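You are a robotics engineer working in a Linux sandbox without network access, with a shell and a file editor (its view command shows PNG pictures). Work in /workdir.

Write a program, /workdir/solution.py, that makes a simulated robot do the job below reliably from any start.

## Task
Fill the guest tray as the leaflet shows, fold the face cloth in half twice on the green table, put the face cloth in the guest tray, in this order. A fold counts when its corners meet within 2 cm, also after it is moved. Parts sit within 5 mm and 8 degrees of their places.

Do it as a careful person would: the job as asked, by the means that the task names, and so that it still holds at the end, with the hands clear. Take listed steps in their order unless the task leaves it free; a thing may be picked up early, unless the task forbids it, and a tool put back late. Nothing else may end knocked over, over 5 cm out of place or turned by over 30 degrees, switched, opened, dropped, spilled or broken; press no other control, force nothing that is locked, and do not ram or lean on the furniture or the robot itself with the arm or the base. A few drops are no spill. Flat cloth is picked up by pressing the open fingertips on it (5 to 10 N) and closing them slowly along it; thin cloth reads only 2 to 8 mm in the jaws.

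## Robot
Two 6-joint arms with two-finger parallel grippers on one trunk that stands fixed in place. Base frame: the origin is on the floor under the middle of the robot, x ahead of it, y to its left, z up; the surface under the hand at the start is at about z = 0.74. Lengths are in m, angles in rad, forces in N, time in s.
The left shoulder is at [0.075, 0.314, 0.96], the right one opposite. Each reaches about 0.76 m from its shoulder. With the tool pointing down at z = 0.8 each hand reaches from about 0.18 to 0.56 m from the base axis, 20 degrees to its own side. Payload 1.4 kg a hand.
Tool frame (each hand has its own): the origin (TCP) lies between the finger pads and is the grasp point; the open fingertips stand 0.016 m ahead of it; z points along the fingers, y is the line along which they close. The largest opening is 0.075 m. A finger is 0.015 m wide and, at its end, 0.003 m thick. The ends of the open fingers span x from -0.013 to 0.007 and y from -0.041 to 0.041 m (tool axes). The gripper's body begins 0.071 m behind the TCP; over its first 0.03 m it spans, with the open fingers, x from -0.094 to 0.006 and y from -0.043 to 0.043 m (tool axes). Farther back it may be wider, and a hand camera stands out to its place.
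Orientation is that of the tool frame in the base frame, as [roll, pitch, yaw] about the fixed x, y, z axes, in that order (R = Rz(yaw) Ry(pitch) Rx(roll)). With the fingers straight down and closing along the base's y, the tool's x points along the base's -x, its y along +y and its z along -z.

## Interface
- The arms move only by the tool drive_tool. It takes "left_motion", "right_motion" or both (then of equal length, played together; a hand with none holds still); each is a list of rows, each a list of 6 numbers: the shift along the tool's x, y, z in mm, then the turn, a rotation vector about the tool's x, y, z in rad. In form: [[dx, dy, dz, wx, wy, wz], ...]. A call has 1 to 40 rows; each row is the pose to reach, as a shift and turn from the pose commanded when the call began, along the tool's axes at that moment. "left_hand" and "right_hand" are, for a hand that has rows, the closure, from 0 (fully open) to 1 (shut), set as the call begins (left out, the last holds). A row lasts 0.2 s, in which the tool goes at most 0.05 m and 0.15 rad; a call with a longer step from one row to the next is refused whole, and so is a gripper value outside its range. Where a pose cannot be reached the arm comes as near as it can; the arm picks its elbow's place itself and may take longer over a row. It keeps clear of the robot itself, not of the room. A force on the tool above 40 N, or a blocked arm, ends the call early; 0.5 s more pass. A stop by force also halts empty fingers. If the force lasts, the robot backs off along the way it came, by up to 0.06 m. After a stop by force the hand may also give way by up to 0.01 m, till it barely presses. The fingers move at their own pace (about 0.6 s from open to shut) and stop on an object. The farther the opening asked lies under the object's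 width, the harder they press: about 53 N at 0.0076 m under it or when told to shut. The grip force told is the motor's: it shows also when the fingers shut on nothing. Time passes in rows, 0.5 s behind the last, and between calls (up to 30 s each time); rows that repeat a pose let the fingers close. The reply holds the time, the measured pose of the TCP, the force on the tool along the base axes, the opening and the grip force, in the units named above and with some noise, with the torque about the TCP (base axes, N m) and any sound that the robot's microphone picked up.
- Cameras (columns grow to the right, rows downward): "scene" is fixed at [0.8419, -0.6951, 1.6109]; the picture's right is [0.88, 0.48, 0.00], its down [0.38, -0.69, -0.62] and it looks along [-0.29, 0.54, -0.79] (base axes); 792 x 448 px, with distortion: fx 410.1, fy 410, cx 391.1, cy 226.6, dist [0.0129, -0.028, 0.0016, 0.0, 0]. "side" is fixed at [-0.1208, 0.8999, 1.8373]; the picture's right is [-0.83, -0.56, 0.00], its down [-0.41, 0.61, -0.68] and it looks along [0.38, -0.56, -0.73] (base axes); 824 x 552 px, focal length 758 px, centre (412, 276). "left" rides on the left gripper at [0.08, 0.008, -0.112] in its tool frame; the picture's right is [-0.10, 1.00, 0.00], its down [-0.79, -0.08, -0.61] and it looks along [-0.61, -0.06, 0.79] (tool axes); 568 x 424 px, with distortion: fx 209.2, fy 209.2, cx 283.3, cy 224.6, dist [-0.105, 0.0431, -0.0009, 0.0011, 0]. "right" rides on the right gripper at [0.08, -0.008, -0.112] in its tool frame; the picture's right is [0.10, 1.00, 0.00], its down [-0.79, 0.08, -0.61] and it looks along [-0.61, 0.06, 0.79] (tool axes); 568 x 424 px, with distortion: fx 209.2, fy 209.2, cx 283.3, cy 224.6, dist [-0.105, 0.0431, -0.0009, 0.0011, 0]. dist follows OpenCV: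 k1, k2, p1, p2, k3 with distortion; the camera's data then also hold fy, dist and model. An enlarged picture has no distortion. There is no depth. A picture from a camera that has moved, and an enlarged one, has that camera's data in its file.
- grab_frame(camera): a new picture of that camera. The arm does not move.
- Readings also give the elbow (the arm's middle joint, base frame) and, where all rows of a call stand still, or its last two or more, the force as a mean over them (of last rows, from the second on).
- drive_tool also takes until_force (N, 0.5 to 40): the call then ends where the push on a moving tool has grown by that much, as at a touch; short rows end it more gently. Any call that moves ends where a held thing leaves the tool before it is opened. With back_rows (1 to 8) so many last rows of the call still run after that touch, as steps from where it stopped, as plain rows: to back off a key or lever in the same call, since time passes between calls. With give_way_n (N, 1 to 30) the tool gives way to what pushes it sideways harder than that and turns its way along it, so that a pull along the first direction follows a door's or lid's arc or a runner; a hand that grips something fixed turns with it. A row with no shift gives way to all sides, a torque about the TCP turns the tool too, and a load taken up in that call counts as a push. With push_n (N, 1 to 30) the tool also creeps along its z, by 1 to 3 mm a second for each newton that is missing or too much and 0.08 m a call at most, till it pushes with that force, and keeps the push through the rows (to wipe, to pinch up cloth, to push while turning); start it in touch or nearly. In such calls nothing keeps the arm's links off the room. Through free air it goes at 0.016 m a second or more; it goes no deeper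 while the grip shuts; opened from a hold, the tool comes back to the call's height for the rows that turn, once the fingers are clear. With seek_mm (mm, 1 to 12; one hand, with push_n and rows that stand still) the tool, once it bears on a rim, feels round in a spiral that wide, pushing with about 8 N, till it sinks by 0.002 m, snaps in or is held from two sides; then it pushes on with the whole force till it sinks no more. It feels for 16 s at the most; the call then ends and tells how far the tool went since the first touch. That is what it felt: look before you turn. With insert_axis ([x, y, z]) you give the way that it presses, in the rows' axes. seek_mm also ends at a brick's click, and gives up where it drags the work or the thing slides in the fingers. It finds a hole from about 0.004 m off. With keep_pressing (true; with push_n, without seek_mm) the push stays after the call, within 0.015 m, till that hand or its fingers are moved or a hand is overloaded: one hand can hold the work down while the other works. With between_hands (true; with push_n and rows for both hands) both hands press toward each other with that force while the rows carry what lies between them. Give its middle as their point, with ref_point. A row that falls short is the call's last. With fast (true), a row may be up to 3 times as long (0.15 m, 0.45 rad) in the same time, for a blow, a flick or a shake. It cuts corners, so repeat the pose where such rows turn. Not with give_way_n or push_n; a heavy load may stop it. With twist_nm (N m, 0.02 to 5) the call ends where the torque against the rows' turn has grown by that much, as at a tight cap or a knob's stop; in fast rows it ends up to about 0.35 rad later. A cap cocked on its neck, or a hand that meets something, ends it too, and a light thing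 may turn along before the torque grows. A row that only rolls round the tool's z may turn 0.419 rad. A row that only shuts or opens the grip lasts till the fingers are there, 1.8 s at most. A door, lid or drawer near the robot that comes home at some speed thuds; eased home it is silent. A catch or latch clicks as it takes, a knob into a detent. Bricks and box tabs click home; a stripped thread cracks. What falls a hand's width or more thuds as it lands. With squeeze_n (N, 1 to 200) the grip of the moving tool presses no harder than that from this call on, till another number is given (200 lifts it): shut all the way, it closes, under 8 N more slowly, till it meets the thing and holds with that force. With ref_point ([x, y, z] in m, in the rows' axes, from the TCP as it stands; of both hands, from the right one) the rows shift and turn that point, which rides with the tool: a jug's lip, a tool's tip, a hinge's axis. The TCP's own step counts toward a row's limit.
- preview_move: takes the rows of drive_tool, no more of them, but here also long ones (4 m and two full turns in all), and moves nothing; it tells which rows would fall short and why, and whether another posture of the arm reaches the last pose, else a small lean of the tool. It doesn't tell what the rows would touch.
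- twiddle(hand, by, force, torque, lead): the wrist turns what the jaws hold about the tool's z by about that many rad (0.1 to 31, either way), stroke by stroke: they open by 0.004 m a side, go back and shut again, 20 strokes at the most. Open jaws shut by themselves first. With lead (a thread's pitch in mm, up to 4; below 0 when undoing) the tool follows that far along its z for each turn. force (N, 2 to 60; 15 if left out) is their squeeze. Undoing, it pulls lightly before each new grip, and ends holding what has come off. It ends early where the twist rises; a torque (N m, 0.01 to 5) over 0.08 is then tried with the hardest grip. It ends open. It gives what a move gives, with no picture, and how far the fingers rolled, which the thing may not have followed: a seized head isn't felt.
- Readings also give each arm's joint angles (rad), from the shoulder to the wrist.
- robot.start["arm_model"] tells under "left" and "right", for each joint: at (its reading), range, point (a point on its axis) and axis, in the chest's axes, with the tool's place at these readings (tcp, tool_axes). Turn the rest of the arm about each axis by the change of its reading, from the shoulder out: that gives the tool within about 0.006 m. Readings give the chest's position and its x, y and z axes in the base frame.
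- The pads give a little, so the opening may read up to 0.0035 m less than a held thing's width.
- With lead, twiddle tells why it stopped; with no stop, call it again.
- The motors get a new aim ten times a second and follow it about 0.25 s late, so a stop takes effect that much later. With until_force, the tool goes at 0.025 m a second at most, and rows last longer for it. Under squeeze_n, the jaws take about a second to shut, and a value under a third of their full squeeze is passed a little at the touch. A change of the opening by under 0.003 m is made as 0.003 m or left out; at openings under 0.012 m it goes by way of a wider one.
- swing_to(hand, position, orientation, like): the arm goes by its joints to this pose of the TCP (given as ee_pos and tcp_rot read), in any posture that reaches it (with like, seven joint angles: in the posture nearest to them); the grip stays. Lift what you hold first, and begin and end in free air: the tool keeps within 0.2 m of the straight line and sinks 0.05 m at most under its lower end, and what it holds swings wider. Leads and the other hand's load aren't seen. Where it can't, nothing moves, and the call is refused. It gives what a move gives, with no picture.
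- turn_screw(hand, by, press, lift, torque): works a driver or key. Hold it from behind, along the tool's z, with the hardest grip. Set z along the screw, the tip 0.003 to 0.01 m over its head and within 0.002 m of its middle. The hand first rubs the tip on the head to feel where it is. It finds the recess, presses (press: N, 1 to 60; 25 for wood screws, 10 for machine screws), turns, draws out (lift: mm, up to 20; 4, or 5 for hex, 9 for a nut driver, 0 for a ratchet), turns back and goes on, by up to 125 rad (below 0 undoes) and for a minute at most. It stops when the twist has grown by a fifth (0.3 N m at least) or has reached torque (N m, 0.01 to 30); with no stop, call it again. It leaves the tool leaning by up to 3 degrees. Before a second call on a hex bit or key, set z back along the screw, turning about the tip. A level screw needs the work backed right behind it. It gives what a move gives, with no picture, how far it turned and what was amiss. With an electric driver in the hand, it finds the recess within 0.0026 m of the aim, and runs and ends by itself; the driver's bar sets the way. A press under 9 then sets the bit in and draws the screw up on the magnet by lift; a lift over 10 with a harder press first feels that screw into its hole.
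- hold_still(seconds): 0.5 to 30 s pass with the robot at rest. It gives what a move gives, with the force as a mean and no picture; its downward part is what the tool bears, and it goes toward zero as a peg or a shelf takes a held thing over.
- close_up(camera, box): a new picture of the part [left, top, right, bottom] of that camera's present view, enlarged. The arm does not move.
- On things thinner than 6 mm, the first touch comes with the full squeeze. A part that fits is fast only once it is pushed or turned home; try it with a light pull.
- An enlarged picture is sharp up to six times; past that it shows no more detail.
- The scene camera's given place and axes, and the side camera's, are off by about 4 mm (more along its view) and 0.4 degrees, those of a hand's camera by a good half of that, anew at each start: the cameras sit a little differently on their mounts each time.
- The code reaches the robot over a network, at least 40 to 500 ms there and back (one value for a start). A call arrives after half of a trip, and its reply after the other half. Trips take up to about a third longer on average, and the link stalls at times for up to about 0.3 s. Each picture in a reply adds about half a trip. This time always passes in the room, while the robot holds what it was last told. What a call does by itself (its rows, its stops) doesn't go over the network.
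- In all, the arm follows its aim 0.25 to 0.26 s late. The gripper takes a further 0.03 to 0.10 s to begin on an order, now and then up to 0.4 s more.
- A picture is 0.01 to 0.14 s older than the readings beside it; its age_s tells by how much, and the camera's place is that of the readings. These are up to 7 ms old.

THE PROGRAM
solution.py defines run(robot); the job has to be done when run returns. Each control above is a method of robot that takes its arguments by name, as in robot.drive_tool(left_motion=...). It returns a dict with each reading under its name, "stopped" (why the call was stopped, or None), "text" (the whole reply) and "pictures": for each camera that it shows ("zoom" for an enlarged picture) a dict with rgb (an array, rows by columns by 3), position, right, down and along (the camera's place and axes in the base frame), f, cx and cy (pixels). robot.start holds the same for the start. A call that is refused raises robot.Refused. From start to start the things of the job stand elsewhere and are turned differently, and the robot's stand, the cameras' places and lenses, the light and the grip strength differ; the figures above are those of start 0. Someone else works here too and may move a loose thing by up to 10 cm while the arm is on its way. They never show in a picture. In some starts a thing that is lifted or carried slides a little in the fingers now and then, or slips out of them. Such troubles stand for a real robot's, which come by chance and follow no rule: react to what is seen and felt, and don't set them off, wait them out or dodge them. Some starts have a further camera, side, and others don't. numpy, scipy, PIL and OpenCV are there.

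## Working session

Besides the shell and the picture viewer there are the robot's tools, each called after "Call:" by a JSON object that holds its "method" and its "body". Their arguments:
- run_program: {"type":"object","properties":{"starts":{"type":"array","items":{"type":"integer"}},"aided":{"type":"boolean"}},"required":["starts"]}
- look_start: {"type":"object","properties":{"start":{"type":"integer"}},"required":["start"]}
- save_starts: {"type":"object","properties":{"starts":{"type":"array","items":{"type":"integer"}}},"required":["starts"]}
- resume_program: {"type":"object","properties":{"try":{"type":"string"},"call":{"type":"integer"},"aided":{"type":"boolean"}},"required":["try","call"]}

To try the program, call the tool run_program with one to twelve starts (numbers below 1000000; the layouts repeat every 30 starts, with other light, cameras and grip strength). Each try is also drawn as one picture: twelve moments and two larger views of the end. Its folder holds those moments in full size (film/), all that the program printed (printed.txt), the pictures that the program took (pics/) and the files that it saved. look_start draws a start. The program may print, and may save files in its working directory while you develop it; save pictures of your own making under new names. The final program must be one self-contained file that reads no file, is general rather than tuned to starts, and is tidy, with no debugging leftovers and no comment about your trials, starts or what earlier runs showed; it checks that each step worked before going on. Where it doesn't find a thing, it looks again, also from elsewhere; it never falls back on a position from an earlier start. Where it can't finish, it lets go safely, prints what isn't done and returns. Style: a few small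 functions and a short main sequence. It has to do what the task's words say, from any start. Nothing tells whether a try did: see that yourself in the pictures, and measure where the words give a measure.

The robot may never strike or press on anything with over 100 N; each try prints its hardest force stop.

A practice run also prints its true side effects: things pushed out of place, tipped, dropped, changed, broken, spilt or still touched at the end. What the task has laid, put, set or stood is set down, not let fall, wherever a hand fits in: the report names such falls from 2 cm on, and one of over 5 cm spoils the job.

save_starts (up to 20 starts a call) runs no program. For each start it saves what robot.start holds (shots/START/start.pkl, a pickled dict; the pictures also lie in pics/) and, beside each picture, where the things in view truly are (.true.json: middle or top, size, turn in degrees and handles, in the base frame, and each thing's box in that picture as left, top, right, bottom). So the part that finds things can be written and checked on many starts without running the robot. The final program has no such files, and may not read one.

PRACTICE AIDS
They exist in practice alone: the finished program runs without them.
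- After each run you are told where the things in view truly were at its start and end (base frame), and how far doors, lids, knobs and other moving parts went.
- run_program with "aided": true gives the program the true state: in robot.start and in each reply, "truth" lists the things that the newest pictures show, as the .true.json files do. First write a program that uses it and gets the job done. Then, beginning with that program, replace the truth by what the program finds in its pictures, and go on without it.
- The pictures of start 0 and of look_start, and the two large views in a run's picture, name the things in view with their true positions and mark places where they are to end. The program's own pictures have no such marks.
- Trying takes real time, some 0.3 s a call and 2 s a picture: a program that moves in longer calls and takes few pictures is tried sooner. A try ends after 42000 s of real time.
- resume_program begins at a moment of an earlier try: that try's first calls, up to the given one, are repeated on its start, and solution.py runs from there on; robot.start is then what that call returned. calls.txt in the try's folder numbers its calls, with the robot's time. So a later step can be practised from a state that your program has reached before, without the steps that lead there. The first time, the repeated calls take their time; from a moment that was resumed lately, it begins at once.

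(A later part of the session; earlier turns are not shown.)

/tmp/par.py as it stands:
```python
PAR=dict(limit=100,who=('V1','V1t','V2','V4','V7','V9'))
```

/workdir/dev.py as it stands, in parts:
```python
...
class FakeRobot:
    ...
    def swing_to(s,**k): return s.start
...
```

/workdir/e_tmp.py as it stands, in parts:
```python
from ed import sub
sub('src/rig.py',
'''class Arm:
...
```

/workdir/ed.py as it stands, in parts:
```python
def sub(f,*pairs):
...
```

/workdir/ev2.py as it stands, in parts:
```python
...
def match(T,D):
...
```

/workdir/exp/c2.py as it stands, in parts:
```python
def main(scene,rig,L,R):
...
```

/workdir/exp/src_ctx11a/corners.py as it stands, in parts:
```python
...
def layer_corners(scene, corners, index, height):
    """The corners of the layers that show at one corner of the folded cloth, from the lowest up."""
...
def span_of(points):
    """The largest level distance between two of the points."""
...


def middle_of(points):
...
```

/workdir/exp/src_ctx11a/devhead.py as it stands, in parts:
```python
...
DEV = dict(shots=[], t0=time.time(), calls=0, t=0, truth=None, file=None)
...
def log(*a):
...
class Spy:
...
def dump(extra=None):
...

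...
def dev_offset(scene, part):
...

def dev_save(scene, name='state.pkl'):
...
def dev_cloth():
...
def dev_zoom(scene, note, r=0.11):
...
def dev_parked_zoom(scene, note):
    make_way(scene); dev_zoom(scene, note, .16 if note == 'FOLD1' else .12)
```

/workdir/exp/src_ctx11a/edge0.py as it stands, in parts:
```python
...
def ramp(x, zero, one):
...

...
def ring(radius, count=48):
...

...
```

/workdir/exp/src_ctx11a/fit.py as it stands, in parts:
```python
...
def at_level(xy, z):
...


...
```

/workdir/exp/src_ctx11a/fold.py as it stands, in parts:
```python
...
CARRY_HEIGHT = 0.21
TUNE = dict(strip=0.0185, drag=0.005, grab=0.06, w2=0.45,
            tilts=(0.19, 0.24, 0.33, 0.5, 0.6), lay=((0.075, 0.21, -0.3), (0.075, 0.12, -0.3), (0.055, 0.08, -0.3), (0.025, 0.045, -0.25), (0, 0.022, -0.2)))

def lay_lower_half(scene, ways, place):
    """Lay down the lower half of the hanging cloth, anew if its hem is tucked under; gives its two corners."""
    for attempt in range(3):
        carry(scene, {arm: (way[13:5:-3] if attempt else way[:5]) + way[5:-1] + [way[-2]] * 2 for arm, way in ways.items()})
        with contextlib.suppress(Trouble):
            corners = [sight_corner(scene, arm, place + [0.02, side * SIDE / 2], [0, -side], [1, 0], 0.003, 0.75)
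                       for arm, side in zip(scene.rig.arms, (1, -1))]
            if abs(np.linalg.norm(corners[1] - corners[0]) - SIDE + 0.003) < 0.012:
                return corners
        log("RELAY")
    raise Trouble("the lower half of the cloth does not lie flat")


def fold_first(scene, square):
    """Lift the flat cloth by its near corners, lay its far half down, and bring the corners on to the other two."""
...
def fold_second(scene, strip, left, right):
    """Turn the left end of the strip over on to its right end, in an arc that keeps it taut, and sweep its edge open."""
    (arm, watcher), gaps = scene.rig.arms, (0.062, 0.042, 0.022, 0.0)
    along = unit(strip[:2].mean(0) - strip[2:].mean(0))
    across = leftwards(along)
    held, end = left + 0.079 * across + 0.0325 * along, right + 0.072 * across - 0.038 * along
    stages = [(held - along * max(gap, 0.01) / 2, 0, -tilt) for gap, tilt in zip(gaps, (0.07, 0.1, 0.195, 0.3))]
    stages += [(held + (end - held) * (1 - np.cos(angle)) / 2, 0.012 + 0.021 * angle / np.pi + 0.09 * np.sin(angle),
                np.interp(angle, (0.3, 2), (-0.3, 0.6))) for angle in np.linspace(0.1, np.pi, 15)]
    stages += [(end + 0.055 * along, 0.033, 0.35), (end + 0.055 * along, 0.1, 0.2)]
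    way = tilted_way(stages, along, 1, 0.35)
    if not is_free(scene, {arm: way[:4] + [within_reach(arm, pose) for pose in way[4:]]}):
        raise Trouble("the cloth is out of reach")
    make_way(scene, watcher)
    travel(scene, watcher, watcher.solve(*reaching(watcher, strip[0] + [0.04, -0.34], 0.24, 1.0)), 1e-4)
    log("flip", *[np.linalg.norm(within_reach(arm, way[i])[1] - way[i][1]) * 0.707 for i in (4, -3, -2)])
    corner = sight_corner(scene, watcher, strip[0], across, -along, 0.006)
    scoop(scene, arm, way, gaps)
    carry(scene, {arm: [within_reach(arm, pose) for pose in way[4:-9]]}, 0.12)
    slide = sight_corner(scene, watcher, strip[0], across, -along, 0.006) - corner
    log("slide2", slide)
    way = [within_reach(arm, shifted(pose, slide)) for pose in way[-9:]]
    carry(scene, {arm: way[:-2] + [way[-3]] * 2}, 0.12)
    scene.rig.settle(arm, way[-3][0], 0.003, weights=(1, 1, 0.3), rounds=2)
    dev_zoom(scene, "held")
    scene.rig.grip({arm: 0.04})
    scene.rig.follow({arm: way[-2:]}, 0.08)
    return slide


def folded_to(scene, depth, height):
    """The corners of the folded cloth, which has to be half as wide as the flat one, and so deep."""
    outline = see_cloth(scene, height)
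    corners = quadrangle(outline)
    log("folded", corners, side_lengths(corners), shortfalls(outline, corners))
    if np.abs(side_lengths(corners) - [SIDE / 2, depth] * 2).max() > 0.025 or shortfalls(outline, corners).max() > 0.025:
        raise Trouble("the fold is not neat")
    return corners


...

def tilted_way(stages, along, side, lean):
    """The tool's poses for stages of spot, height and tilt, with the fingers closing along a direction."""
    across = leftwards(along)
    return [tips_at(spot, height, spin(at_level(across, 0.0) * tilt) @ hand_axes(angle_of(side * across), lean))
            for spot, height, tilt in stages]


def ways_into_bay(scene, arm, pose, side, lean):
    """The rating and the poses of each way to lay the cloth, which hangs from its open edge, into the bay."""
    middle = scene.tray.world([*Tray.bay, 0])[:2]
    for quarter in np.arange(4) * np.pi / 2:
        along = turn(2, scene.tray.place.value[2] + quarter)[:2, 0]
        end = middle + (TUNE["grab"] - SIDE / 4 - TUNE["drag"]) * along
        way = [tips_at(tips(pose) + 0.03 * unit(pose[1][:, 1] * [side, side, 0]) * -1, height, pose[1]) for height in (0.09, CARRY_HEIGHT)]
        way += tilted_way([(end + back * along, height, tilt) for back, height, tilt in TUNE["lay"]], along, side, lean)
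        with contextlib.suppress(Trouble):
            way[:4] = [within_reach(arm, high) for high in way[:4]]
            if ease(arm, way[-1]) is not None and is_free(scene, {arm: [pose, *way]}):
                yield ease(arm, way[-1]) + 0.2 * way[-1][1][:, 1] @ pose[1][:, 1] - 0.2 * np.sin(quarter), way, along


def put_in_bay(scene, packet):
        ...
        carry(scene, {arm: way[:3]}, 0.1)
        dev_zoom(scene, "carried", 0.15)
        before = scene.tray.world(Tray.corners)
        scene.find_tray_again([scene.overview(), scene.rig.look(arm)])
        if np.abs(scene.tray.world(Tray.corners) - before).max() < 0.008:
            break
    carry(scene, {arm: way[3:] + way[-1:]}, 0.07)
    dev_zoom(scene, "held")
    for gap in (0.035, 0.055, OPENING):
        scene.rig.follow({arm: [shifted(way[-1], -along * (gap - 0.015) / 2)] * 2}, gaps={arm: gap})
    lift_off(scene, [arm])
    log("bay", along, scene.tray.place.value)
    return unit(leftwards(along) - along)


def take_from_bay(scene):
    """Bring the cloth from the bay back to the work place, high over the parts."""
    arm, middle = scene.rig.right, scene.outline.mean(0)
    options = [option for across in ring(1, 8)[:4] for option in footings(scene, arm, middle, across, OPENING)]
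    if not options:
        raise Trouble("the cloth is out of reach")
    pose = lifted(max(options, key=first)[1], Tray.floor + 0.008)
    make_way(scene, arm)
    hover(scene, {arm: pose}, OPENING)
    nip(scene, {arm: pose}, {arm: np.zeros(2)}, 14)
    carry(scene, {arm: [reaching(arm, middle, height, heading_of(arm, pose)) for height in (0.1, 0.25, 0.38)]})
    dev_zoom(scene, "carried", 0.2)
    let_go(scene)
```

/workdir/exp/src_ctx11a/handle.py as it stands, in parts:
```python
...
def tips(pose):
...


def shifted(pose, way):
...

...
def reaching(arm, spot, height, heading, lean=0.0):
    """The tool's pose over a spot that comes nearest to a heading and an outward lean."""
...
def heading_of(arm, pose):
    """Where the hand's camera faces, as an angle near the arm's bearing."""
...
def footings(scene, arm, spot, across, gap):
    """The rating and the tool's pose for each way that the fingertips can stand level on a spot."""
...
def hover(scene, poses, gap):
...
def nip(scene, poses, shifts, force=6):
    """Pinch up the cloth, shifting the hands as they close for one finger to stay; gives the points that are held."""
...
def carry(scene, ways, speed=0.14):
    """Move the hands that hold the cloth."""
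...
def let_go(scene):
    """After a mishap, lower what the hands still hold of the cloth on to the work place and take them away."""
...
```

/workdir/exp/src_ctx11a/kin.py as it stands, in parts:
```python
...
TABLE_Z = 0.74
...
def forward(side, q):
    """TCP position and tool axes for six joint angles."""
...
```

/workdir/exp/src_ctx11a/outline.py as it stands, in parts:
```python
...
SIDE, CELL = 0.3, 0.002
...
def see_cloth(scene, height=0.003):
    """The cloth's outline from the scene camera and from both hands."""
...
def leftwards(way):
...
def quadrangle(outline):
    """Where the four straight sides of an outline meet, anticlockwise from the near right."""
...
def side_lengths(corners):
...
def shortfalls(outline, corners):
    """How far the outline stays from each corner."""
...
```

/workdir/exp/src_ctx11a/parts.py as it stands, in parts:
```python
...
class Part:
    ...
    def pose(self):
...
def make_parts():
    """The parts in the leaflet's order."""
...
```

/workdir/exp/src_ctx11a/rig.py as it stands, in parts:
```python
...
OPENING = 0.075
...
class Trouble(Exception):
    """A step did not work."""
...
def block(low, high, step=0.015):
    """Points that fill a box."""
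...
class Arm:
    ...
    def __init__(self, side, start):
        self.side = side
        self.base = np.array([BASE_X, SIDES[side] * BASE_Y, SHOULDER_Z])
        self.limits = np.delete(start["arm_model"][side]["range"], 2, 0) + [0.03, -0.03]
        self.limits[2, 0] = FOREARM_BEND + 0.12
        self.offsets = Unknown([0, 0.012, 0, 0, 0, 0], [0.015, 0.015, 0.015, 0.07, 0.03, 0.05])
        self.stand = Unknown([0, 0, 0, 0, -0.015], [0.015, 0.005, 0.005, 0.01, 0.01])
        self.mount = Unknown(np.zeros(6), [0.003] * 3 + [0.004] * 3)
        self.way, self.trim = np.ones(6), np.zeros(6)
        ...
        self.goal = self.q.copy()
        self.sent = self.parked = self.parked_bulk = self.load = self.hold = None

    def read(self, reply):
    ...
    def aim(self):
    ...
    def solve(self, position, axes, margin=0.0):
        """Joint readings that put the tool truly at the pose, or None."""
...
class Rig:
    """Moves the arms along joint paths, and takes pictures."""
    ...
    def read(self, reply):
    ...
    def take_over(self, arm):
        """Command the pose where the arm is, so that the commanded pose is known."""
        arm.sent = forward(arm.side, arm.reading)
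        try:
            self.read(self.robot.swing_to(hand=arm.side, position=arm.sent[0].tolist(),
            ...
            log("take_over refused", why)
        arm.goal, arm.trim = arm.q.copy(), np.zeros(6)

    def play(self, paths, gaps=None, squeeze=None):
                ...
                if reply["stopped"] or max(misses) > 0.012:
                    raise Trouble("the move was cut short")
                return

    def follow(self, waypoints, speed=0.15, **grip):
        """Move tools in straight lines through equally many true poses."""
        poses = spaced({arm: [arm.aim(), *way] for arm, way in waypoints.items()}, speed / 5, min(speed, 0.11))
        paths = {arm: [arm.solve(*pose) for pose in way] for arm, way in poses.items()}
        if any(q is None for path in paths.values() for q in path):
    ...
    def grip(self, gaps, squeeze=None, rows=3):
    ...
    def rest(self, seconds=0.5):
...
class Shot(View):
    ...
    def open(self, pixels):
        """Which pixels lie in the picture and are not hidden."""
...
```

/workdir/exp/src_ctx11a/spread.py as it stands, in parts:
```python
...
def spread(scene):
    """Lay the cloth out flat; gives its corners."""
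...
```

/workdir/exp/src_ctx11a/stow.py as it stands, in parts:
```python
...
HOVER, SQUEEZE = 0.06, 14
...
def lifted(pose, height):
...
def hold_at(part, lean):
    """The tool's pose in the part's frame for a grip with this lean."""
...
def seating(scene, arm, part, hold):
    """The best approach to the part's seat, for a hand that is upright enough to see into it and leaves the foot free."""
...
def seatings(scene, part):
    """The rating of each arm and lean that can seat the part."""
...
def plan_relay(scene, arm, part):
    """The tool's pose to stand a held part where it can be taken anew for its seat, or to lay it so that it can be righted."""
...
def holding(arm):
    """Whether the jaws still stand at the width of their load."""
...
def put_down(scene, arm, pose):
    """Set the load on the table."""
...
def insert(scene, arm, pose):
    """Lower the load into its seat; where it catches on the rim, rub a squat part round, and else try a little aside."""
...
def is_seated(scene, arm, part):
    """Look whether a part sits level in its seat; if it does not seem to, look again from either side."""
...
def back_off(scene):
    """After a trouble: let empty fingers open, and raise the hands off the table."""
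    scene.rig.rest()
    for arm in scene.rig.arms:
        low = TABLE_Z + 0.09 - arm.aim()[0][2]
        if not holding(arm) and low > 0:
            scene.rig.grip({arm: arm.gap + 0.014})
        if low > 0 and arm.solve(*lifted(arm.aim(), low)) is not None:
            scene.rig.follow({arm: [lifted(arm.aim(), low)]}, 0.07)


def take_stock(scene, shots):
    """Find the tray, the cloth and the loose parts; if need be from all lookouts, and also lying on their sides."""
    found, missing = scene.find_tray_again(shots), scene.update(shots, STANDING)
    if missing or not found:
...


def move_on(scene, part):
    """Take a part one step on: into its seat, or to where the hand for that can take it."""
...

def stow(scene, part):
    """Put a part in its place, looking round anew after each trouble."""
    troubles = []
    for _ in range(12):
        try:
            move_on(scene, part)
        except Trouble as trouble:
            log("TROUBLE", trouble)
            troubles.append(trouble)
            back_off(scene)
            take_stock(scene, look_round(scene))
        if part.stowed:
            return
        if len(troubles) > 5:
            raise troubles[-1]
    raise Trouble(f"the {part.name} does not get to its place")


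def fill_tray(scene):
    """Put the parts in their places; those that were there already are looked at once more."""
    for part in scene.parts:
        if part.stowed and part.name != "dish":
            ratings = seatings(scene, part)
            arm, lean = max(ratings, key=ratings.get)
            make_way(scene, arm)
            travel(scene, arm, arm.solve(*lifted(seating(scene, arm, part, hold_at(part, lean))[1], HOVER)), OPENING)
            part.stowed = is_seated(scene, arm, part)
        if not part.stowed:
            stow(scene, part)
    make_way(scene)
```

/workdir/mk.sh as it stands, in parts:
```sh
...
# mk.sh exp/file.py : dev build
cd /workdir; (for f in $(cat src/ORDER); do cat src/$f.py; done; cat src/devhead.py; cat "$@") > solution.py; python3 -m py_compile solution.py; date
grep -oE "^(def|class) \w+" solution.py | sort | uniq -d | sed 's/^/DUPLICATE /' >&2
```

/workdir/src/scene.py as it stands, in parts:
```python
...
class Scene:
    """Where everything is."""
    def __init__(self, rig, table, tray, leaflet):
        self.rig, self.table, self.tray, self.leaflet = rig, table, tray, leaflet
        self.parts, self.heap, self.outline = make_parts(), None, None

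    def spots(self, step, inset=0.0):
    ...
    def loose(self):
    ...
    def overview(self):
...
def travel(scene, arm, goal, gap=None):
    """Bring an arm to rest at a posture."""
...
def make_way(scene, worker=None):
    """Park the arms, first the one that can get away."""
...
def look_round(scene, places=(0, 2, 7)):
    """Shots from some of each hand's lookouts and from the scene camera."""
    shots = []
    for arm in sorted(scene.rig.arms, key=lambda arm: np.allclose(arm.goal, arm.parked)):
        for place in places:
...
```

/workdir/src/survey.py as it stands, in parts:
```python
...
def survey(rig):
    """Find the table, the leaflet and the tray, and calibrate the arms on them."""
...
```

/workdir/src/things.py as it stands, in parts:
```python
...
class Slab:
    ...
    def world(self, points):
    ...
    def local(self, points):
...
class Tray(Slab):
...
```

```bash
cd /workdir && python3 f9.py '066_*' h | awk '/== V1 /,/== V1\+iron/; /== V1t/,/== V2/; /^V1/' | cut -c1-200
```

```text
== V1 7
  30 c342 n0 g13 25>21 [[4,-3],[4,-8],[1,4]]
  31 c655 n2 g12 35>29 [[9,-18],[5,-6],[0,5]]
  31 c1799 n0 g13 12>17 [[22,-14],[5,1],[-1,-5]]
  33 c1263 n1 g12 31>27 [[13,-31],[-1,6],[1,0]]
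  42 c887 n0 g13 9>14 [[3,-3],[6,-9],[1,-4]]
  43 c518 n0 g14 15>24 [[11,-5],[14,-9],[12,-4]]
  43 c1435 n1 g13 16>18 [[-3,-2],[0,-2],[-1,-2]]
  drift [4, 10, 13, 22, 23, 27, 40]
== V1+iron 7
== V1t 7
  31 c429 n0 g13 12>17 [[14,-7],[14,-10],[2,-1]]
  33 c1040 n0 g13 15>57 [[60,11],[3,-4],[0,-4]]
  42 c378 n0 g13 12>58 [[46,18],[18,-2],[-5,3]]
  42 c1118 n0 g16 16>62 [[64,16],[9,-5],[-6,-4]]
  42 c1601 n0 g14 24>28 [[2,3],[0,-1],[-3,2]]
  43 c558 n1 g14 24>21 [[4,-2],[0,-1],[-3,0]]
  43 c953 n0 g13 17>18 [[6,-7],[7,-11],[1,-3]]
  drift [4, 6, 15, 19, 52, 62, 70]
== V2 7
V1 30 c342 n0 13 [[12,-31,189],[11,-30,205],[18,-28,213],[0,0,243]] before [[-12,3],[-6,-4],[9,-11]]
V1 31 c655 n2 12 [[7,-6,208],[40,-10,211],[21,-10,219],[0,0,226]] before [[4,21],[16,-12],[11,-2]]
V1 31 c1799 n0 13 [[33,-28,190],[21,-15,206],[11,-18,218],[0,0,242]] before [[-10,1],[-5,-2],[-2,-8]]
V1 33 c1263 n1 12 [[11,-12,203],[4,-18,205],[14,-24,208],[0,0,246]] before [[-3,16],[-2,0],[9,-13]]
V1 42 c887 n0 13 [[23,-36,197],[18,-31,211],[11,-35,221],[0,0,255]] before [[-3,-1],[2,-5],[-1,-9]]
V1 43 c518 n0 14 [[16,-16,200],[5,-18,208],[-9,-24,220],[0,0,243]] before [[-11,10],[-13,2],[-12,-4]]
V1 43 c1435 n1 13 [[12,-13,198],[25,-13,207],[10,-14,211],[0,0,233]] before [[-1,2],[11,-9],[-4,-5]]
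V1t 31 c429 n0 13 [[32,1,154],[15,-9,175],[6,-9,179],[0,0,193]] before [[-6,1],[-5,-5],[1,-9]]
V1t 33 c1040 n0 13 [[41,-13,153],[21,-15,172],[29,-10,185],[0,0,196]] before [[-5,-6],[-3,-6],[8,-13]]
V1t 42 c378 n0 13 [[34,20,154],[29,6,164],[24,-1,166],[0,0,183]] before [[5,3],[4,-2],[0,-8]]
V1t 42 c1118 n0 16 [[42,18,154],[29,-4,175],[30,-6,183],[0,0,202]] before [[-6,-5],[-4,-9],[0,-16]]
V1t 42 c1601 n0 14 [[31,2,149],[23,-7,171],[31,-7,182],[0,0,185]] before [[5,-5],[8,-7],[17,-17]]
V1t 43 c558 n1 14 [[12,3,161],[14,-5,164],[-7,-11,163],[0,0,193]] before [[-7,6],[-5,-6],[-24,-3]]
V1t 43 c953 n0 13 [[21,-10,147],[12,-12,165],[22,-7,178],[0,0,185]] before [[-4,-7],[-3,-8],[8,-15]]
```

```bash
cd /workdir && cat > ph.py <<'E'
import re,glob,sys,collections,numpy as np
T=collections.defaultdict(list)
for d in sorted(sum([glob.glob(f'runs/{a}') for a in sys.argv[1].split()],[])):
    last=None; seq=''
    for l in open(d+'/log.txt'):
        m=re.match(r'\[c(\d+) t(\d+) p(-?\d+)\] (\S+)(.*)',l)
        if not m: continue
        c,t,p,tag=int(m[1]),int(m[2]),int(m[3]),m[4]
        if tag=='open':
            if not seq: last=(c,t,p)
            seq+=' %.2f'%float(m[5].split()[0])
        elif seq and tag=='laying': seq+='E'
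        elif seq and tag=='TROUBLE': seq+='!'
        elif tag in('FLAT','FOLD1','flip','FOLD2','LAID') and last:
            T[tag].append(np.subtract((c,t,p),last)); last=(c,t,p)
            if tag=='FLAT':
                if sys.argv[2:]: print(d[14:],seq.replace(' 0.',' .'))
                seq=''
for k,v in T.items(): print(k,len(v),np.mean(v,0).round())
E
python3 ph.py '066_*' v
```

```text
30  .21 .53E .66E .95
30  .21 .27 .49E .94
30  .25 .44 .39E .61E .95
30  .50 .30! .31 .34! .34 .36 .42 .40E! .35 .47E .88E .92 .93 .92E .95
30  .21 .28 .34 .40E .48 .48 .44E .50 .56E .69E! .19 .35E! .36! .36 .40 .61E!! .64 .46E .66E .96
30  .21 .39! .39 .33 .35E .81E .95
30  .16 .38 .37E .94
31  .20 .44E .56E .84E .95 .95
31  .21 .45E .95
31  .23 .42E .77 .49E .64E .95
31  .21 .34 .36E .93
31  .48 .38E .71 .52E .54E .96
31  .21 .25 .25 .40E .91E .95
31  .46 .41E .96
31  .26 .48E .58E .95
31  .40 .51E .90 .91 .91 .92E .96
31  .21 .39 .37E! .33 .35 .51E .53E .96
33  .28 .42E .60E .69E .93
33  .40 .37E .65E .93
33  .48 .33 .36E .43E .82E .94
33  .24 .46E .46E .93
33  .23 .35 .41E .91 .93 .93 .92E .93
33  .22 .29 .49E .81E .93
33  .20 .37E .84E .93
33  .20 .39E! .97
33  .21 .43 .39 .38E .92
33  .44 .45E .47E .43E .43 .51 .36E .66E .94
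42  .19 .48E .64E .96
42  .23 .35 .38 .41E .95
42  .22 .24 .43E .95
42  .47 .33E .53 .46E .92 .93
42  .19 .22 .31E .55E .94
42  .21 .42E .44E .83E .95
42  .45 .40E .94
42  .46 .41E! .42 .43 .46E .48E! .47 .34E .78E .95
42  .22 .29 .31E .48 .42E .65E .94
43  .17 .46E .56E .76E .91
43  .21 .41 .34 .44E .51E .94
43  .49 .37E .41 .31E .42E .85E .95
43  .20 .29 .46 .34E .75E .87E .94
43  .22 .22 .37 .29 .50E .66E .95
43  .16 .25 .31 .33E .63E .93
43  .47 .32 .46E .41E .67 .40E .57E .94
FLAT 43 [ 89. 219.  15.]
FOLD1 39 [21. 49.  5.]
flip 29 [43. 67. 15.]
FOLD2 29 [20. 35.  5.]
```

```bash
cd /workdir && grep -h "take_over refused" runs/*/log.txt | cut -c1-260 | sed 's/^\[[^]]*\] //' | sort | uniq -c | sort -rn | head; grep -h ">> stopped (" runs/*/log.txt | sed 's/^\[[^]]*\] //' | sort | uniq -c | sort -rn | head -5; grep -h STOPPED runs/06*/log.txt | wc -l; head -20 src/kin.py; cat att.py | head -40
```

```text
      3 take_over refused it found no way there; nothing moved
      5   >> stopped (left hand): the held thing left the tool; the commanded pose is now the measured one
62
import contextlib
import itertools
import re

import cv2
import numpy as np
from scipy import ndimage, optimize
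from scipy.linalg import block_diag
from scipy.spatial import ConvexHull, cKDTree
from scipy.spatial.transform import Rotation, Slerp

# ---------------------------------------------------------------- kinematics

TABLE_Z = 0.74
SIDES = {"left": 1, "right": -1}
BASE_X, BASE_Y, SHOULDER_Z, SHOULDER_OUT = 0.06, 0.3, 0.96, 0.02
UPPER_ARM, FOREARM, FOREARM_BEND, WRIST = 0.264, np.hypot(0.245, 0.06), np.arctan2(0.06, 0.245), 0.074
WRIST_TO_TCP = np.array([0.044, 0.0, 0.1663])
TOOL_AT_REST = np.array([[0.0, 0, 1], [0, 1, 0], [-1, 0, 0]])
UP = np.array([0.0, 0.0, 1.0])
import sys,re,glob,numpy as np
np.set_printoptions(precision=1,suppress=True,linewidth=200)
def cl(line): return np.array(eval(re.search(r'\[\[\[.*?\]\]',line).group(0)[1:]),float)
def unit(v): return v/np.linalg.norm(v)
def attempts(*pats):
  A=[]
  for d in sorted(sum([glob.glob(f'/workdir/runs/{a}') for a in pats],[])):
    try: L=open(d+'/log.txt').read().split('\n')
    except FileNotFoundError: continue
    a={}; tune={}
    for l in L:
        m=re.match(r'\[c(\d+) t(\d+) p(-?\d+)\] (\S+)(.*)',l)
        if not m: continue
        c,t,p,tag,rest=m.groups()
        if tag=='TUNE': tune=eval(rest[:rest.index('}')+1])
        elif tag=='FLAT': a=dict(run=d.split('/')[-1],c=int(c),Q=[],scoop=[],**tune); A.append(a)
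        elif tag=='shut' and a and 'nip' not in a: a['nip']=[float(x) for x in re.findall(r'\[([\d.]+), \[',l)]
        elif tag=='FOLD1':
            C=cl(l); o=np.argsort(C[:,1]); r,lf=o[:2],o[2:]
            best=min([(C[i,2]+C[j,2],i,j) for i in r for j in lf if (i-j)%2==1] or [(0,r[0],lf[0])]); L1,L4=best[1:]; L2=r.sum()-L1; L3=lf.sum()-L4
            a['order']=[L1,L2,L3,L4]; a['F1']=C[a['order']]
        elif tag in('FOLD2','LAID') and 'order' in a: a[{'FOLD2':'F2','LAID':'LD'}[tag]]=cl(l)[a['order']]
        elif tag=='folded' and a: a['Q'].append(np.array(eval(re.search(r'\[\[.*?\]\]',rest).group(0)))*1000)
        elif tag=='scoop' and a: a['scoop'].append(float(rest.split()[0]))
        elif tag in('held','carried') and 'how' in a and 'LD' not in a: a.setdefault('mid',[]).append((tag,cl(l)[a['order']],int(p)))
        elif tag in('slide1','slide2') and a: a[tag]=np.array(eval(rest))*1000
        elif re.fullmatch(r'C\d',tag) and a: a[tag]=np.array(eval(rest.split(None,2)[2]),float).reshape(-1,3)-[0,0,740]
        elif tag=='held' and 'F1' in a and 'F2' not in a: a['H']=cl(l)[a['order']]; a['Hp']=int(p); a['tip']=np.array(eval(re.search(r'\] \[\[(\[[-\d., ]+\]), ([\d.]+)',l).group(1))); a['hg']=float(re.search(r'\] \[\[(\[[-\d., ]+\]), ([\d.]+)',l).group(2))*1000
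        elif tag=='flip' and a: a['flip']=rest
        elif tag=='grab' and a: a['how']=rest
        elif tag=='bay' and a: a['along']=np.array(eval(re.search(r'\[.*?\]',rest).group(0)))
  return A
def frame(along): return np.array([[along[1],-along[0]],along]).T
def span(C): return np.linalg.norm(C[:,None,:2]-C[:,:2],axis=2).max()
```

```bash
cd /workdir && python3 - <<'E'
from ed import sub
sub('src/rig.py',
('        arm.sent = forward(arm.side, arm.reading)\n','        arm.goal, arm.trim = arm.q.copy()'),
'''        arm.sent, arm.adrift = forward(arm.side, arm.reading), True
        with contextlib.suppress(self.robot.Refused):
            reply = self.robot.swing_to(hand=arm.side, position=arm.sent[0].tolist(),
                                        orientation=Rotation.from_matrix(arm.sent[1]).as_euler("xyz").tolist(),
                                        like=np.insert(arm.reading, 2, 0).tolist())
            arm.adrift = bool(self.read(reply)["stopped"])
''',
'''                    raise Trouble("the move was cut short")
                return
''','''                    raise Trouble("the move was cut short")
                return
        for arm in paths:
            if arm.adrift and arm.pose()[0][2] > TABLE_Z + 0.07:
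                log("ADRIFT")
                self.take_over(arm)
''',
'        self.sent = self.parked =','        self.sent = self.adrift = self.parked =')
sub('src/scene.py',
'key=lambda arm: np.allclose(arm.goal, arm.parked)):','key=lambda arm: -np.linalg.norm(arm.aim()[0] - arm.pose(arm.parked)[0])):\n        make_way(scene, arm)',
'self.parts, self.heap, self.outline = make_parts(), None, None','self.parts, self.heap, self.outline = make_parts(), None, None\n        self.cloth_at_tray = False')
sub('src/stow.py',
('def stow(scene, part):','def fill_tray'),'''def stow(scene, part):
    """Put a part in its place, looking round anew after each trouble."""
    for _ in range(10):
        try:
            move_on(scene, part)
        except Trouble as trouble:
            log("TROUBLE", trouble)
            print(f"Looking again: {trouble}.")
            back_off(scene)
            take_stock(scene, look_round(scene))
        if part.stowed:
            return
    raise Trouble(f"the {part.name} does not get to its place")


''',
('    scene.rig.rest()\n    for arm in scene.rig.arms:\n        low','\n\ndef take_stock'),'''    scene.rig.rest()
    for arm in scene.rig.arms:
        low = TABLE_Z + 0.09 - arm.aim()[0][2]
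        with contextlib.suppress(Trouble):
            if not holding(arm) and low > 0:
                scene.rig.grip({arm: arm.gap + 0.014})
        with contextlib.suppress(Trouble):
            if low > 0:
                scene.rig.follow({arm: [lifted(arm.aim(), low)]}, 0.07)
''')
s=open('src/stow.py').read()
s=s[:s.index('def fill_tray')]+'''def fill_tray(scene):
    for part in scene.parts:
        if not part.stowed:
            stow(scene, part)


def check_parts(scene):
    """Look once more at the parts in the tray, of which the dish goes with the soap; tells whether all are in place."""
    for part in scene.parts[1:]:
        ratings = seatings(scene, part)
        if part.stowed and ratings:
            arm, lean = max(ratings, key=ratings.get)
            make_way(scene, arm)
            travel(scene, arm, arm.solve(*lifted(seating(scene, arm, part, hold_at(part, lean))[1], HOVER)), OPENING)
            part.stowed = is_seated(scene, arm, part)
    return all(part.stowed for part in scene.parts)
'''
open('src/stow.py','w').write(s)
E
grep -n "def measure" -A22 src/parts.py; grep -n "def make_parts" -A14 src/parts.py; cat mc.py | head -50
```

```text
134:def measure(part, shot, pose, doubt, sunk=0.0):
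135-    """Fit a part close to a pose, or farther off and leaning if that fits much better; gives the share found."""
136-    best = -1, None
137-    for spread in (np.array([1, 1, 1, 15, 15, 0.01]) * doubt, (0.006, 0.006, 0.009, 0.35, 0.35, 1e-4)):
138-        if best[0] < 0.75:
139-            part.put(*pose, spread, sunk)
140-            share = fit_part(part, [shot], 0.004)
141-            if share > best[0] + 0.1:
142-                best = share, part.place
143-    share, part.place = best
144-    return share
145-
146-
147-def peaks(points, scores, count, apart):
148-    """The best scoring points, each some way from the others."""
149-    scores = scores.copy()
150-    for _ in range(count):
151-        best = scores.argmax()
152-        yield points[best], scores[best]
153-        scores[np.linalg.norm(points - points[best], axis=1) < apart] = -np.inf
90:def make_parts():
91-    """The parts in the leaflet's order."""
92-    return [Part("dish", [(26.5, 0), (28, 1.5), (28, 22)], [(28, 22)], is_pale, is_white, 15, 16, 6),
93-            Part("soap", [(18.5, 0), (21.5, 3), (21.5, 25), (18.5, 28)], [(21.5, 25)], is_yellow, is_yellow, 14, 19, 6),
94-            Part("pot", [(18.5, 0), (20, 1.5), (20, 29), (19.5, 41), (18.5, 42)], [(19.5, 30)], is_blue, is_black, 30, 26, 9),
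95-            Part("candle", [(16, 0), (17.5, 1.5), (17.5, 42), (15.5, 44)], [(17.5, 42)], is_orange, is_orange, 22, 28, 10),
96-            Part("balm", [(7, 0), (8, 1), (8, 65), (7, 66)], [(8, 46)], is_pale, is_red, 46, 36, 14)]
97-
98-
99-def likeness(part, shots, origins, axis):
100-    """How much the shots look like the part at each origin: its colours inside its outline, and not around it."""
101-    probes = np.r_[ring(0.8 * part.radius, 8), ring(1.15 * part.radius + 0.004, 8)[:5]]
102-    total, weight = 0, 0.3
103-    for shot in shots:
104-        sight, clear = (origins - shot.position)[:, None], shot.sees(origins + part.height * axis)
from att import *
MV=[];G=[]
for a in attempts('059_*','061_*'):
    if 'LD' in a and 'along' in a:
        F2=a['F2']; Q=a['Q'][1]; al=unit(Q[2:].mean(0)-Q[:2].mean(0)); P=(F2[:,:2]-F2[:,:2].mean(0))@frame(al); D=(a['LD'][:,:2]-a['LD'][:,:2].mean(0))@frame(a['along'])
        MV.append(D-P); G.append(a['scoop'][-1])
MV=np.array(MV); G=np.array(G); MV-=MV[:,2:].mean(1,keepdims=True)
print('L2',MV[:,1].round().astype(int).tolist())
rng=np.random.default_rng(0); n=20000
sp=lambda C:np.nanmax(np.linalg.norm(C[:,:,None]-C[:,None],axis=3),axis=(1,2))
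def sim(Mx,My,Bx,By,tp,tb,t2,t1=0):
    N=lambda m,s:rng.normal(m,s,(n,2))
    B=N((Bx,-By),(6,3.2)); T=N((0,-(11.5-By)),(7,4.5)); M=N((Mx,-My),(5.5,4.5))
    F=np.stack([0*B,B,B/2+M+T/2,B/2+M-T/2],1); k=rng.integers(len(MV),size=n); LD=F+MV[k]+rng.normal(0,1.2,F.shape)
    Fm=F+rng.normal(0,.7,F.shape); Fm[:,:2]+=N(0,1.7)[:,None]
    V=LD+rng.normal(0,.7,F.shape); Pd=Fm+(V-Fm)[:,2:].mean(1,keepdims=True)
    out=LD[:,1:].min(1)
    for i in (0,1): V[(LD[:,i+1:].min(1)-LD[:,i]).max(1)<4,i]=np.nan
    W=V.copy(); h=np.isnan(V[:,1,0]); W[h,1]=Pd[h,1]+[2,0]
    X=W.copy(); X[:,0]=Pd[:,0]; Y=W.copy(); dy=np.clip(Pd[:,0,1]-out[:,1]+4,0,25); Y[:,0]=Pd[:,0]+np.c_[.4*dy+3,-dy]
    go=(sp(Fm)<tp); seen=np.isfinite(V[:,0,0]); ok=go&(sp(V)<tb)&(sp(W)<t2)&(seen|(G[k]>14.4)&(sp(X)<t1)&(sp(Y)<t1+3)); good=(sp(LD)<=20)&(sp(F)<=20)
    return f'go {go.mean():.2f} accept {ok.mean():.3f} bad|acc {1-good[ok].mean():.3f} good {good.mean():.2f}'
for a in [(0,4,2,4.4,18,18.5,18),(0,0,2,4.4,18,18.5,18),(0,-2,2,4.4,18,18.5,18),(4,0,6,4.4,18,18.5,18),(4,-2,6,3,18,18.5,18),(6,-2,8,3,18,18.5,18),(4,-4,6,3,18,18.5,18),(4,-4,6,1,18,18.5,18),(2,-4,3,1,18,18.5,18),(2,-6,3,1,18,18.5,18),(4,-2,6,3,18,18.5,16),(4,-2,6,3,18,18.5,18,13),(4,-2,6,3,18,18.5,18,15),(4,0,6,4.4,18,18.5,18,15),(4,2,6,4.4,18,18.5,18,15),(4,0,6,4.4,17,18,17,14),(2,0,4,4.4,17,18,17,14)]: print(a,sim(*a))
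```

```bash
cd /workdir && python3 - <<'E'
from ed import sub
sub('src/scene.py',
'''    for arm in sorted(scene.rig.arms, key=lambda arm: -np.linalg.norm(arm.aim()[0] - arm.pose(arm.parked)[0])):
        make_way(scene, arm)
''','''    make_way(scene)
    for arm in scene.rig.arms:
''')
sub('src/fold.py',
('TUNE = dict(','\n\ndef lay_lower_half'),'''TUNE = dict(drag=0.005, grab=0.06, w2=0.45, side=0, tilt=-0.2, low=0.022, sweep=0, squeeze=25, tilts=(0.19, 0.24, 0.33, 0.5, 0.6))
''',
('def folded_to(','def tilted_way'),'''def folded_to(scene, depth, height, within=0.025):
    """The corners of the folded cloth, which has to be half as wide as the flat one, and so deep."""
    outline = see_cloth(scene, height)
    corners = quadrangle(outline)
    log("folded", corners, side_lengths(corners), shortfalls(outline, corners))
    if np.abs(side_lengths(corners) - [SIDE / 2, depth] * 2).max() > within or shortfalls(outline, corners).max() > within:
        raise Trouble("the fold is not neat")
    return corners


def meeting(corners, count, within):
    """Pass on corners of layers if enough of them are seen and they lie close enough together."""
    if len(corners) < count or span_of(corners) > within:
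        raise Trouble("the corners of the cloth do not meet")
    return corners


def fold_twice(scene, slack):
    """Spread the cloth and fold it, looking at its corners after each fold; gives the packet's and the layers' corners."""
    square = spread(scene)
    log("FLAT", dev_cloth())
    fold_first(scene, square)
    dev_parked_zoom(scene, "FOLD1")
    strip = folded_to(scene, SIDE, 0.006)
    DEV["note"] = "C1"
    left = meeting(layer_corners(scene, strip, 3, 0.008), 2, 0.0185 + slack)
    DEV["note"] = "C0"
    right = meeting(layer_corners(scene, strip, 0, 0.008), 1, 0.0185 + slack)
    right[:, :2] += fold_second(scene, strip, middle_of(left), middle_of(right))
    dev_parked_zoom(scene, "FOLD2")
    packet = folded_to(scene, SIDE / 2, 0.012)
    DEV["note"] = "C2"
    layers = meeting(layer_corners(scene, packet, 0, 0.014), 2, 0.0175 + slack)
    log("LAYERS", right, layers)
    return packet, meeting(np.r_[right, layers], 3, 0.0185 + slack)


''',
'''        end = middle + (TUNE["grab"] - SIDE / 4 - TUNE["drag"]) * along
''','''        end = middle + (TUNE["grab"] - SIDE / 4 - TUNE["drag"] + 0.2 * TUNE["sweep"]) * along
        lay = zip((0.075, 0.075, 0.055, 0.025, 0), (0.6, 0.6, 1, 1, 0), (0.21, 0.12, 0.08, 0.045, TUNE["low"]), (-0.3, -0.3, -0.3, -0.25, 0))
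''',
'''[(end + back * along, height, tilt) for back, height, tilt in TUNE["lay"]]''',
'''[(end + back * along + aside * TUNE["side"] * leftwards(along), height, min(tilt, TUNE["tilt"])) for back, aside, height, tilt in lay]''',
'''    dev_zoom(scene, "held")
    pose = poses[-1]
''','''    pose, scene.cloth_at_tray = poses[-1], True
''',
'''    for gap in (0.035, 0.055, OPENING):
        scene.rig.follow({arm: [shifted(way[-1], -along * (gap - 0.015) / 2)] * 2}, gaps={arm: gap})
''','''    if TUNE["sweep"]:
        scene.rig.follow({arm: [shifted(way[-1], -along * 0.01)] * 2}, gaps={arm: 0.035})
        scene.rig.follow({arm: [shifted(way[-1], -along * TUNE["sweep"])] * 2}, 0.05)
    else:
      for gap in (0.035, 0.055, OPENING):
        scene.rig.follow({arm: [shifted(way[-1], -along * (gap - 0.015) / 2)] * 2}, gaps={arm: gap})
''')
s=open('src/fold.py').read()
s=s[:s.index('def take_from_bay')]+'''def check_in_bay(scene, way, layers, slack):
    """Make sure that the cloth lies inside the bay, and that its corners, which point this way, still meet."""
    packet = folded_to(scene, SIDE / 2, 0.018, 0.035)
    if np.abs(scene.tray.local(at_level(scene.outline, TABLE_Z))[:, :2] - Tray.bay).max() > 0.104:
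        log("OUTSIDE", np.abs(scene.tray.local(at_level(scene.outline, TABLE_Z))[:, :2] - Tray.bay).max(0))
    DEV["note"] = "C3"
    meeting(layer_corners(scene, packet, (packet @ way).argmax(), 0.02), 2, 0.018 + slack)


def clear_bay(scene):
    """If the cloth is in the bay, bring it back to the work place, high over the parts."""
    arm, outline = scene.rig.right, see_cloth(scene, 0.012)
    spots = scene.tray.world(at_level(Tray.bay + block((-0.05, -0.05), (0.05, 0.05), 0.025), 0.0))[:, :2]
    depths = [cv2.pointPolygonTest(outline.astype(np.float32), tuple(spot), True) for spot in spots]
    options = [(rating + 50 * depth, pose) for spot, depth in zip(spots, depths) if depth > max(0.01, max(depths) - 0.02)
               for across in ring(1, 8)[:4] for rating, pose in footings(scene, arm, spot, across, OPENING)]
    if options:
        pose = lifted(max(options, key=first)[1], Tray.floor + 0.008)
        hover(scene, {arm: pose}, OPENING)
        nip(scene, {arm: pose}, {arm: np.zeros(2)}, 14)
        carry(scene, {arm: [reaching(arm, tips(pose), height, heading_of(arm, pose)) for height in (0.1, 0.25, 0.38)]})
        let_go(scene)
        log("TAKEN", dev_cloth(), [dev_offset(scene, p) for p in scene.parts[2:]])
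'''
open('src/fold.py','w').write(s)
open('src/main.py','w').write('''

# ------------------------------------------------------------------- the job

ATTEMPTS = 36


def look_over(rig):
    """Calibrate the robot and find all the things on the table."""
    table, tray, leaflet, shots = survey(rig)
    scene = Scene(rig, table, tray, leaflet)
    take_stock(scene, [scene.overview()] + [shots[i] for i in (1, 3, 8, 10, 16)])
    return scene


def do_job(scene, slack):
    """Do the steps in their order; a cloth that has come to the tray untidily is taken out and folded anew."""
    if scene.cloth_at_tray:
        clear_bay(scene)
        check_parts(scene)
        scene.cloth_at_tray = False
    fill_tray(scene)
    packet, layers = fold_twice(scene, slack)
    way = put_in_bay(scene, packet)
    dev_parked_zoom(scene, "LAID")
    check_in_bay(scene, way, layers, slack)
    dev_accept(scene)
    if not check_parts(scene):
        raise Trouble("a part has left its place")


def empty_hands(scene):
    """Set down whatever the hands hold, and lift them off the table."""
    if any(holding(arm) for arm in scene.rig.arms) or scene.loose():
        back_off(scene)
    for arm in filter(holding, scene.rig.arms):
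        make_way(scene, arm)
        put_down(scene, arm, plan_relay(scene, arm, arm.load))
    let_go(scene)


def run(robot):
    rig, scene = Rig(robot), None
    for attempt in range(ATTEMPTS):
        try:
            scene = scene or look_over(rig)
            do_job(scene, slack=0.004 * ramp(attempt, ATTEMPTS / 2, ATTEMPTS))
            print("Done: the tray is filled and the folded cloth lies in it.")
            break
        except (Trouble, ValueError, robot.Refused) as trouble:
            log("TROUBLE", trouble, "" if isinstance(trouble, Trouble) else traceback.format_exc())
            print(f"Trouble: {trouble}.")
            with contextlib.suppress(Trouble):
                if scene:
                    empty_hands(scene)
    else:
        undone = [part.name for part in (scene.parts if scene else make_parts()) if not part.stowed]
        print("Not done: not properly in the tray are the", ", ".join(undone + ["folded cloth"]))
    with contextlib.suppress(Trouble):
        if scene:
            make_way(scene)
''')
open('src/devhead.py','a').write('''
class Enough(Exception): pass
def dev_accept(scene):
    log('ACCEPT', [dev_offset(scene, p) for p in scene.parts])
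    if DEV.get('never'): raise Trouble('again')
''')
E
echo "kin cam rig fit things parts survey scene stow outline handle spread corners fold main" > src/ORDER
cat > exp/m4.py <<'E'
job0,run0,put0=do_job,run,put_in_bay
def put_in_bay(scene,packet):
    for k,v in PAR.get('factors',{}).items(): TUNE[k]=v[DEV['rng'].integers(len(v))]
    log('FACTORS',{k:TUNE[k] for k in PAR.get('factors',{})}); dev_save(scene,f"packet{DEV['calls']}.pkl"); return put0(scene,packet)
def do_job(scene,slack):
    DEV['scene']=scene
    if time.time()-DEV['t0']>PAR['limit']*60: raise Enough
    job0(scene,slack+PAR.get('slack',0))
def run(robot):
    DEV['never']=PAR.get('never'); DEV['rng']=np.random.default_rng(int(abs(robot.start['pictures']['scene']['position'][0])*1e5))
    try: run0(Spy(robot))
    except Enough: pass
    except Exception: log(traceback.format_exc()); print(traceback.format_exc()[-300:])
    finally:
        DEV['shots']=[s for s in DEV['shots'] if str(s['note'] if isinstance(s,dict) else getattr(s,'note',''))[:2] in('C2','C3','he','FO','LA','ca','se')]
        scene=DEV.get('scene'); dump(scene and dict(table=scene.table.place.value,tray=scene.tray.place.value,leaflet=scene.leaflet.place.value))
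import builtins
def print(*a,**k):
    if 'file' in k or not str(a[0]).startswith(('Trouble','Looking')): builtins.print(*a,**k)
E
cat > m4.sh <<'E'
#!/bin/bash
cd /workdir; echo "PAR=dict($1)" > /tmp/par.py; ./mk.sh /tmp/par.py exp/m4.py 2>&1 | grep -v "DUPLICATE def \(run\|do_job\|put_in_bay\)"
E
chmod +x m4.sh; ./m4.sh "limit=120,never=True,slack=.006,factors=dict(w2=(.33,.45),side=(0,.02),tilt=(-.2,-.5),low=(.022,.032),sweep=(0,.045))"; cat kin1.py | head -30
```

```text
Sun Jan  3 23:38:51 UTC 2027
exec(open('/workdir/dev.py').read())
for s in range(30):
    sc=true_scene(s); sc.heap=None
    for p in sc.parts: p.put(sc.seat(p)[0],np.eye(3)); p.stowed=True
    w=work_place(sc); strip=w+np.array([[.008,-.15],[.155,-.15],[.155,.15],[.008,.15]])
    got=[]
    def scoop(*a): raise KeyError
    def log(*a): got.append(a)
    try: fold_second(sc,strip)
    except KeyError: pass
    except Trouble: got.append(DEV['why'])
    packet=w+np.array([[.008,-.15],[.155,-.15],[.155,.005],[.008,.005]]); R=sc.rig.right
    ws=sorted(carrying_ways(sc,R,packet),key=first,reverse=True)
    bay=sc.tray.world([*Tray.bay,0])
    print(s,w.round(2),got,'r',round(R.distance(packet.mean(0)),2),'bay',bay[:2].round(2),round(R.distance(bay),2),len(ws),[(round(float(r),1),round(float(np.arccos(-y[0][1][2,2])),2),round(float(wrap(angle_of(y[-1][1][:,1])-angle_of(y[0][1][:,1]))),1)) for r,y in ws[:2]] or DEV.get('why'))
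```

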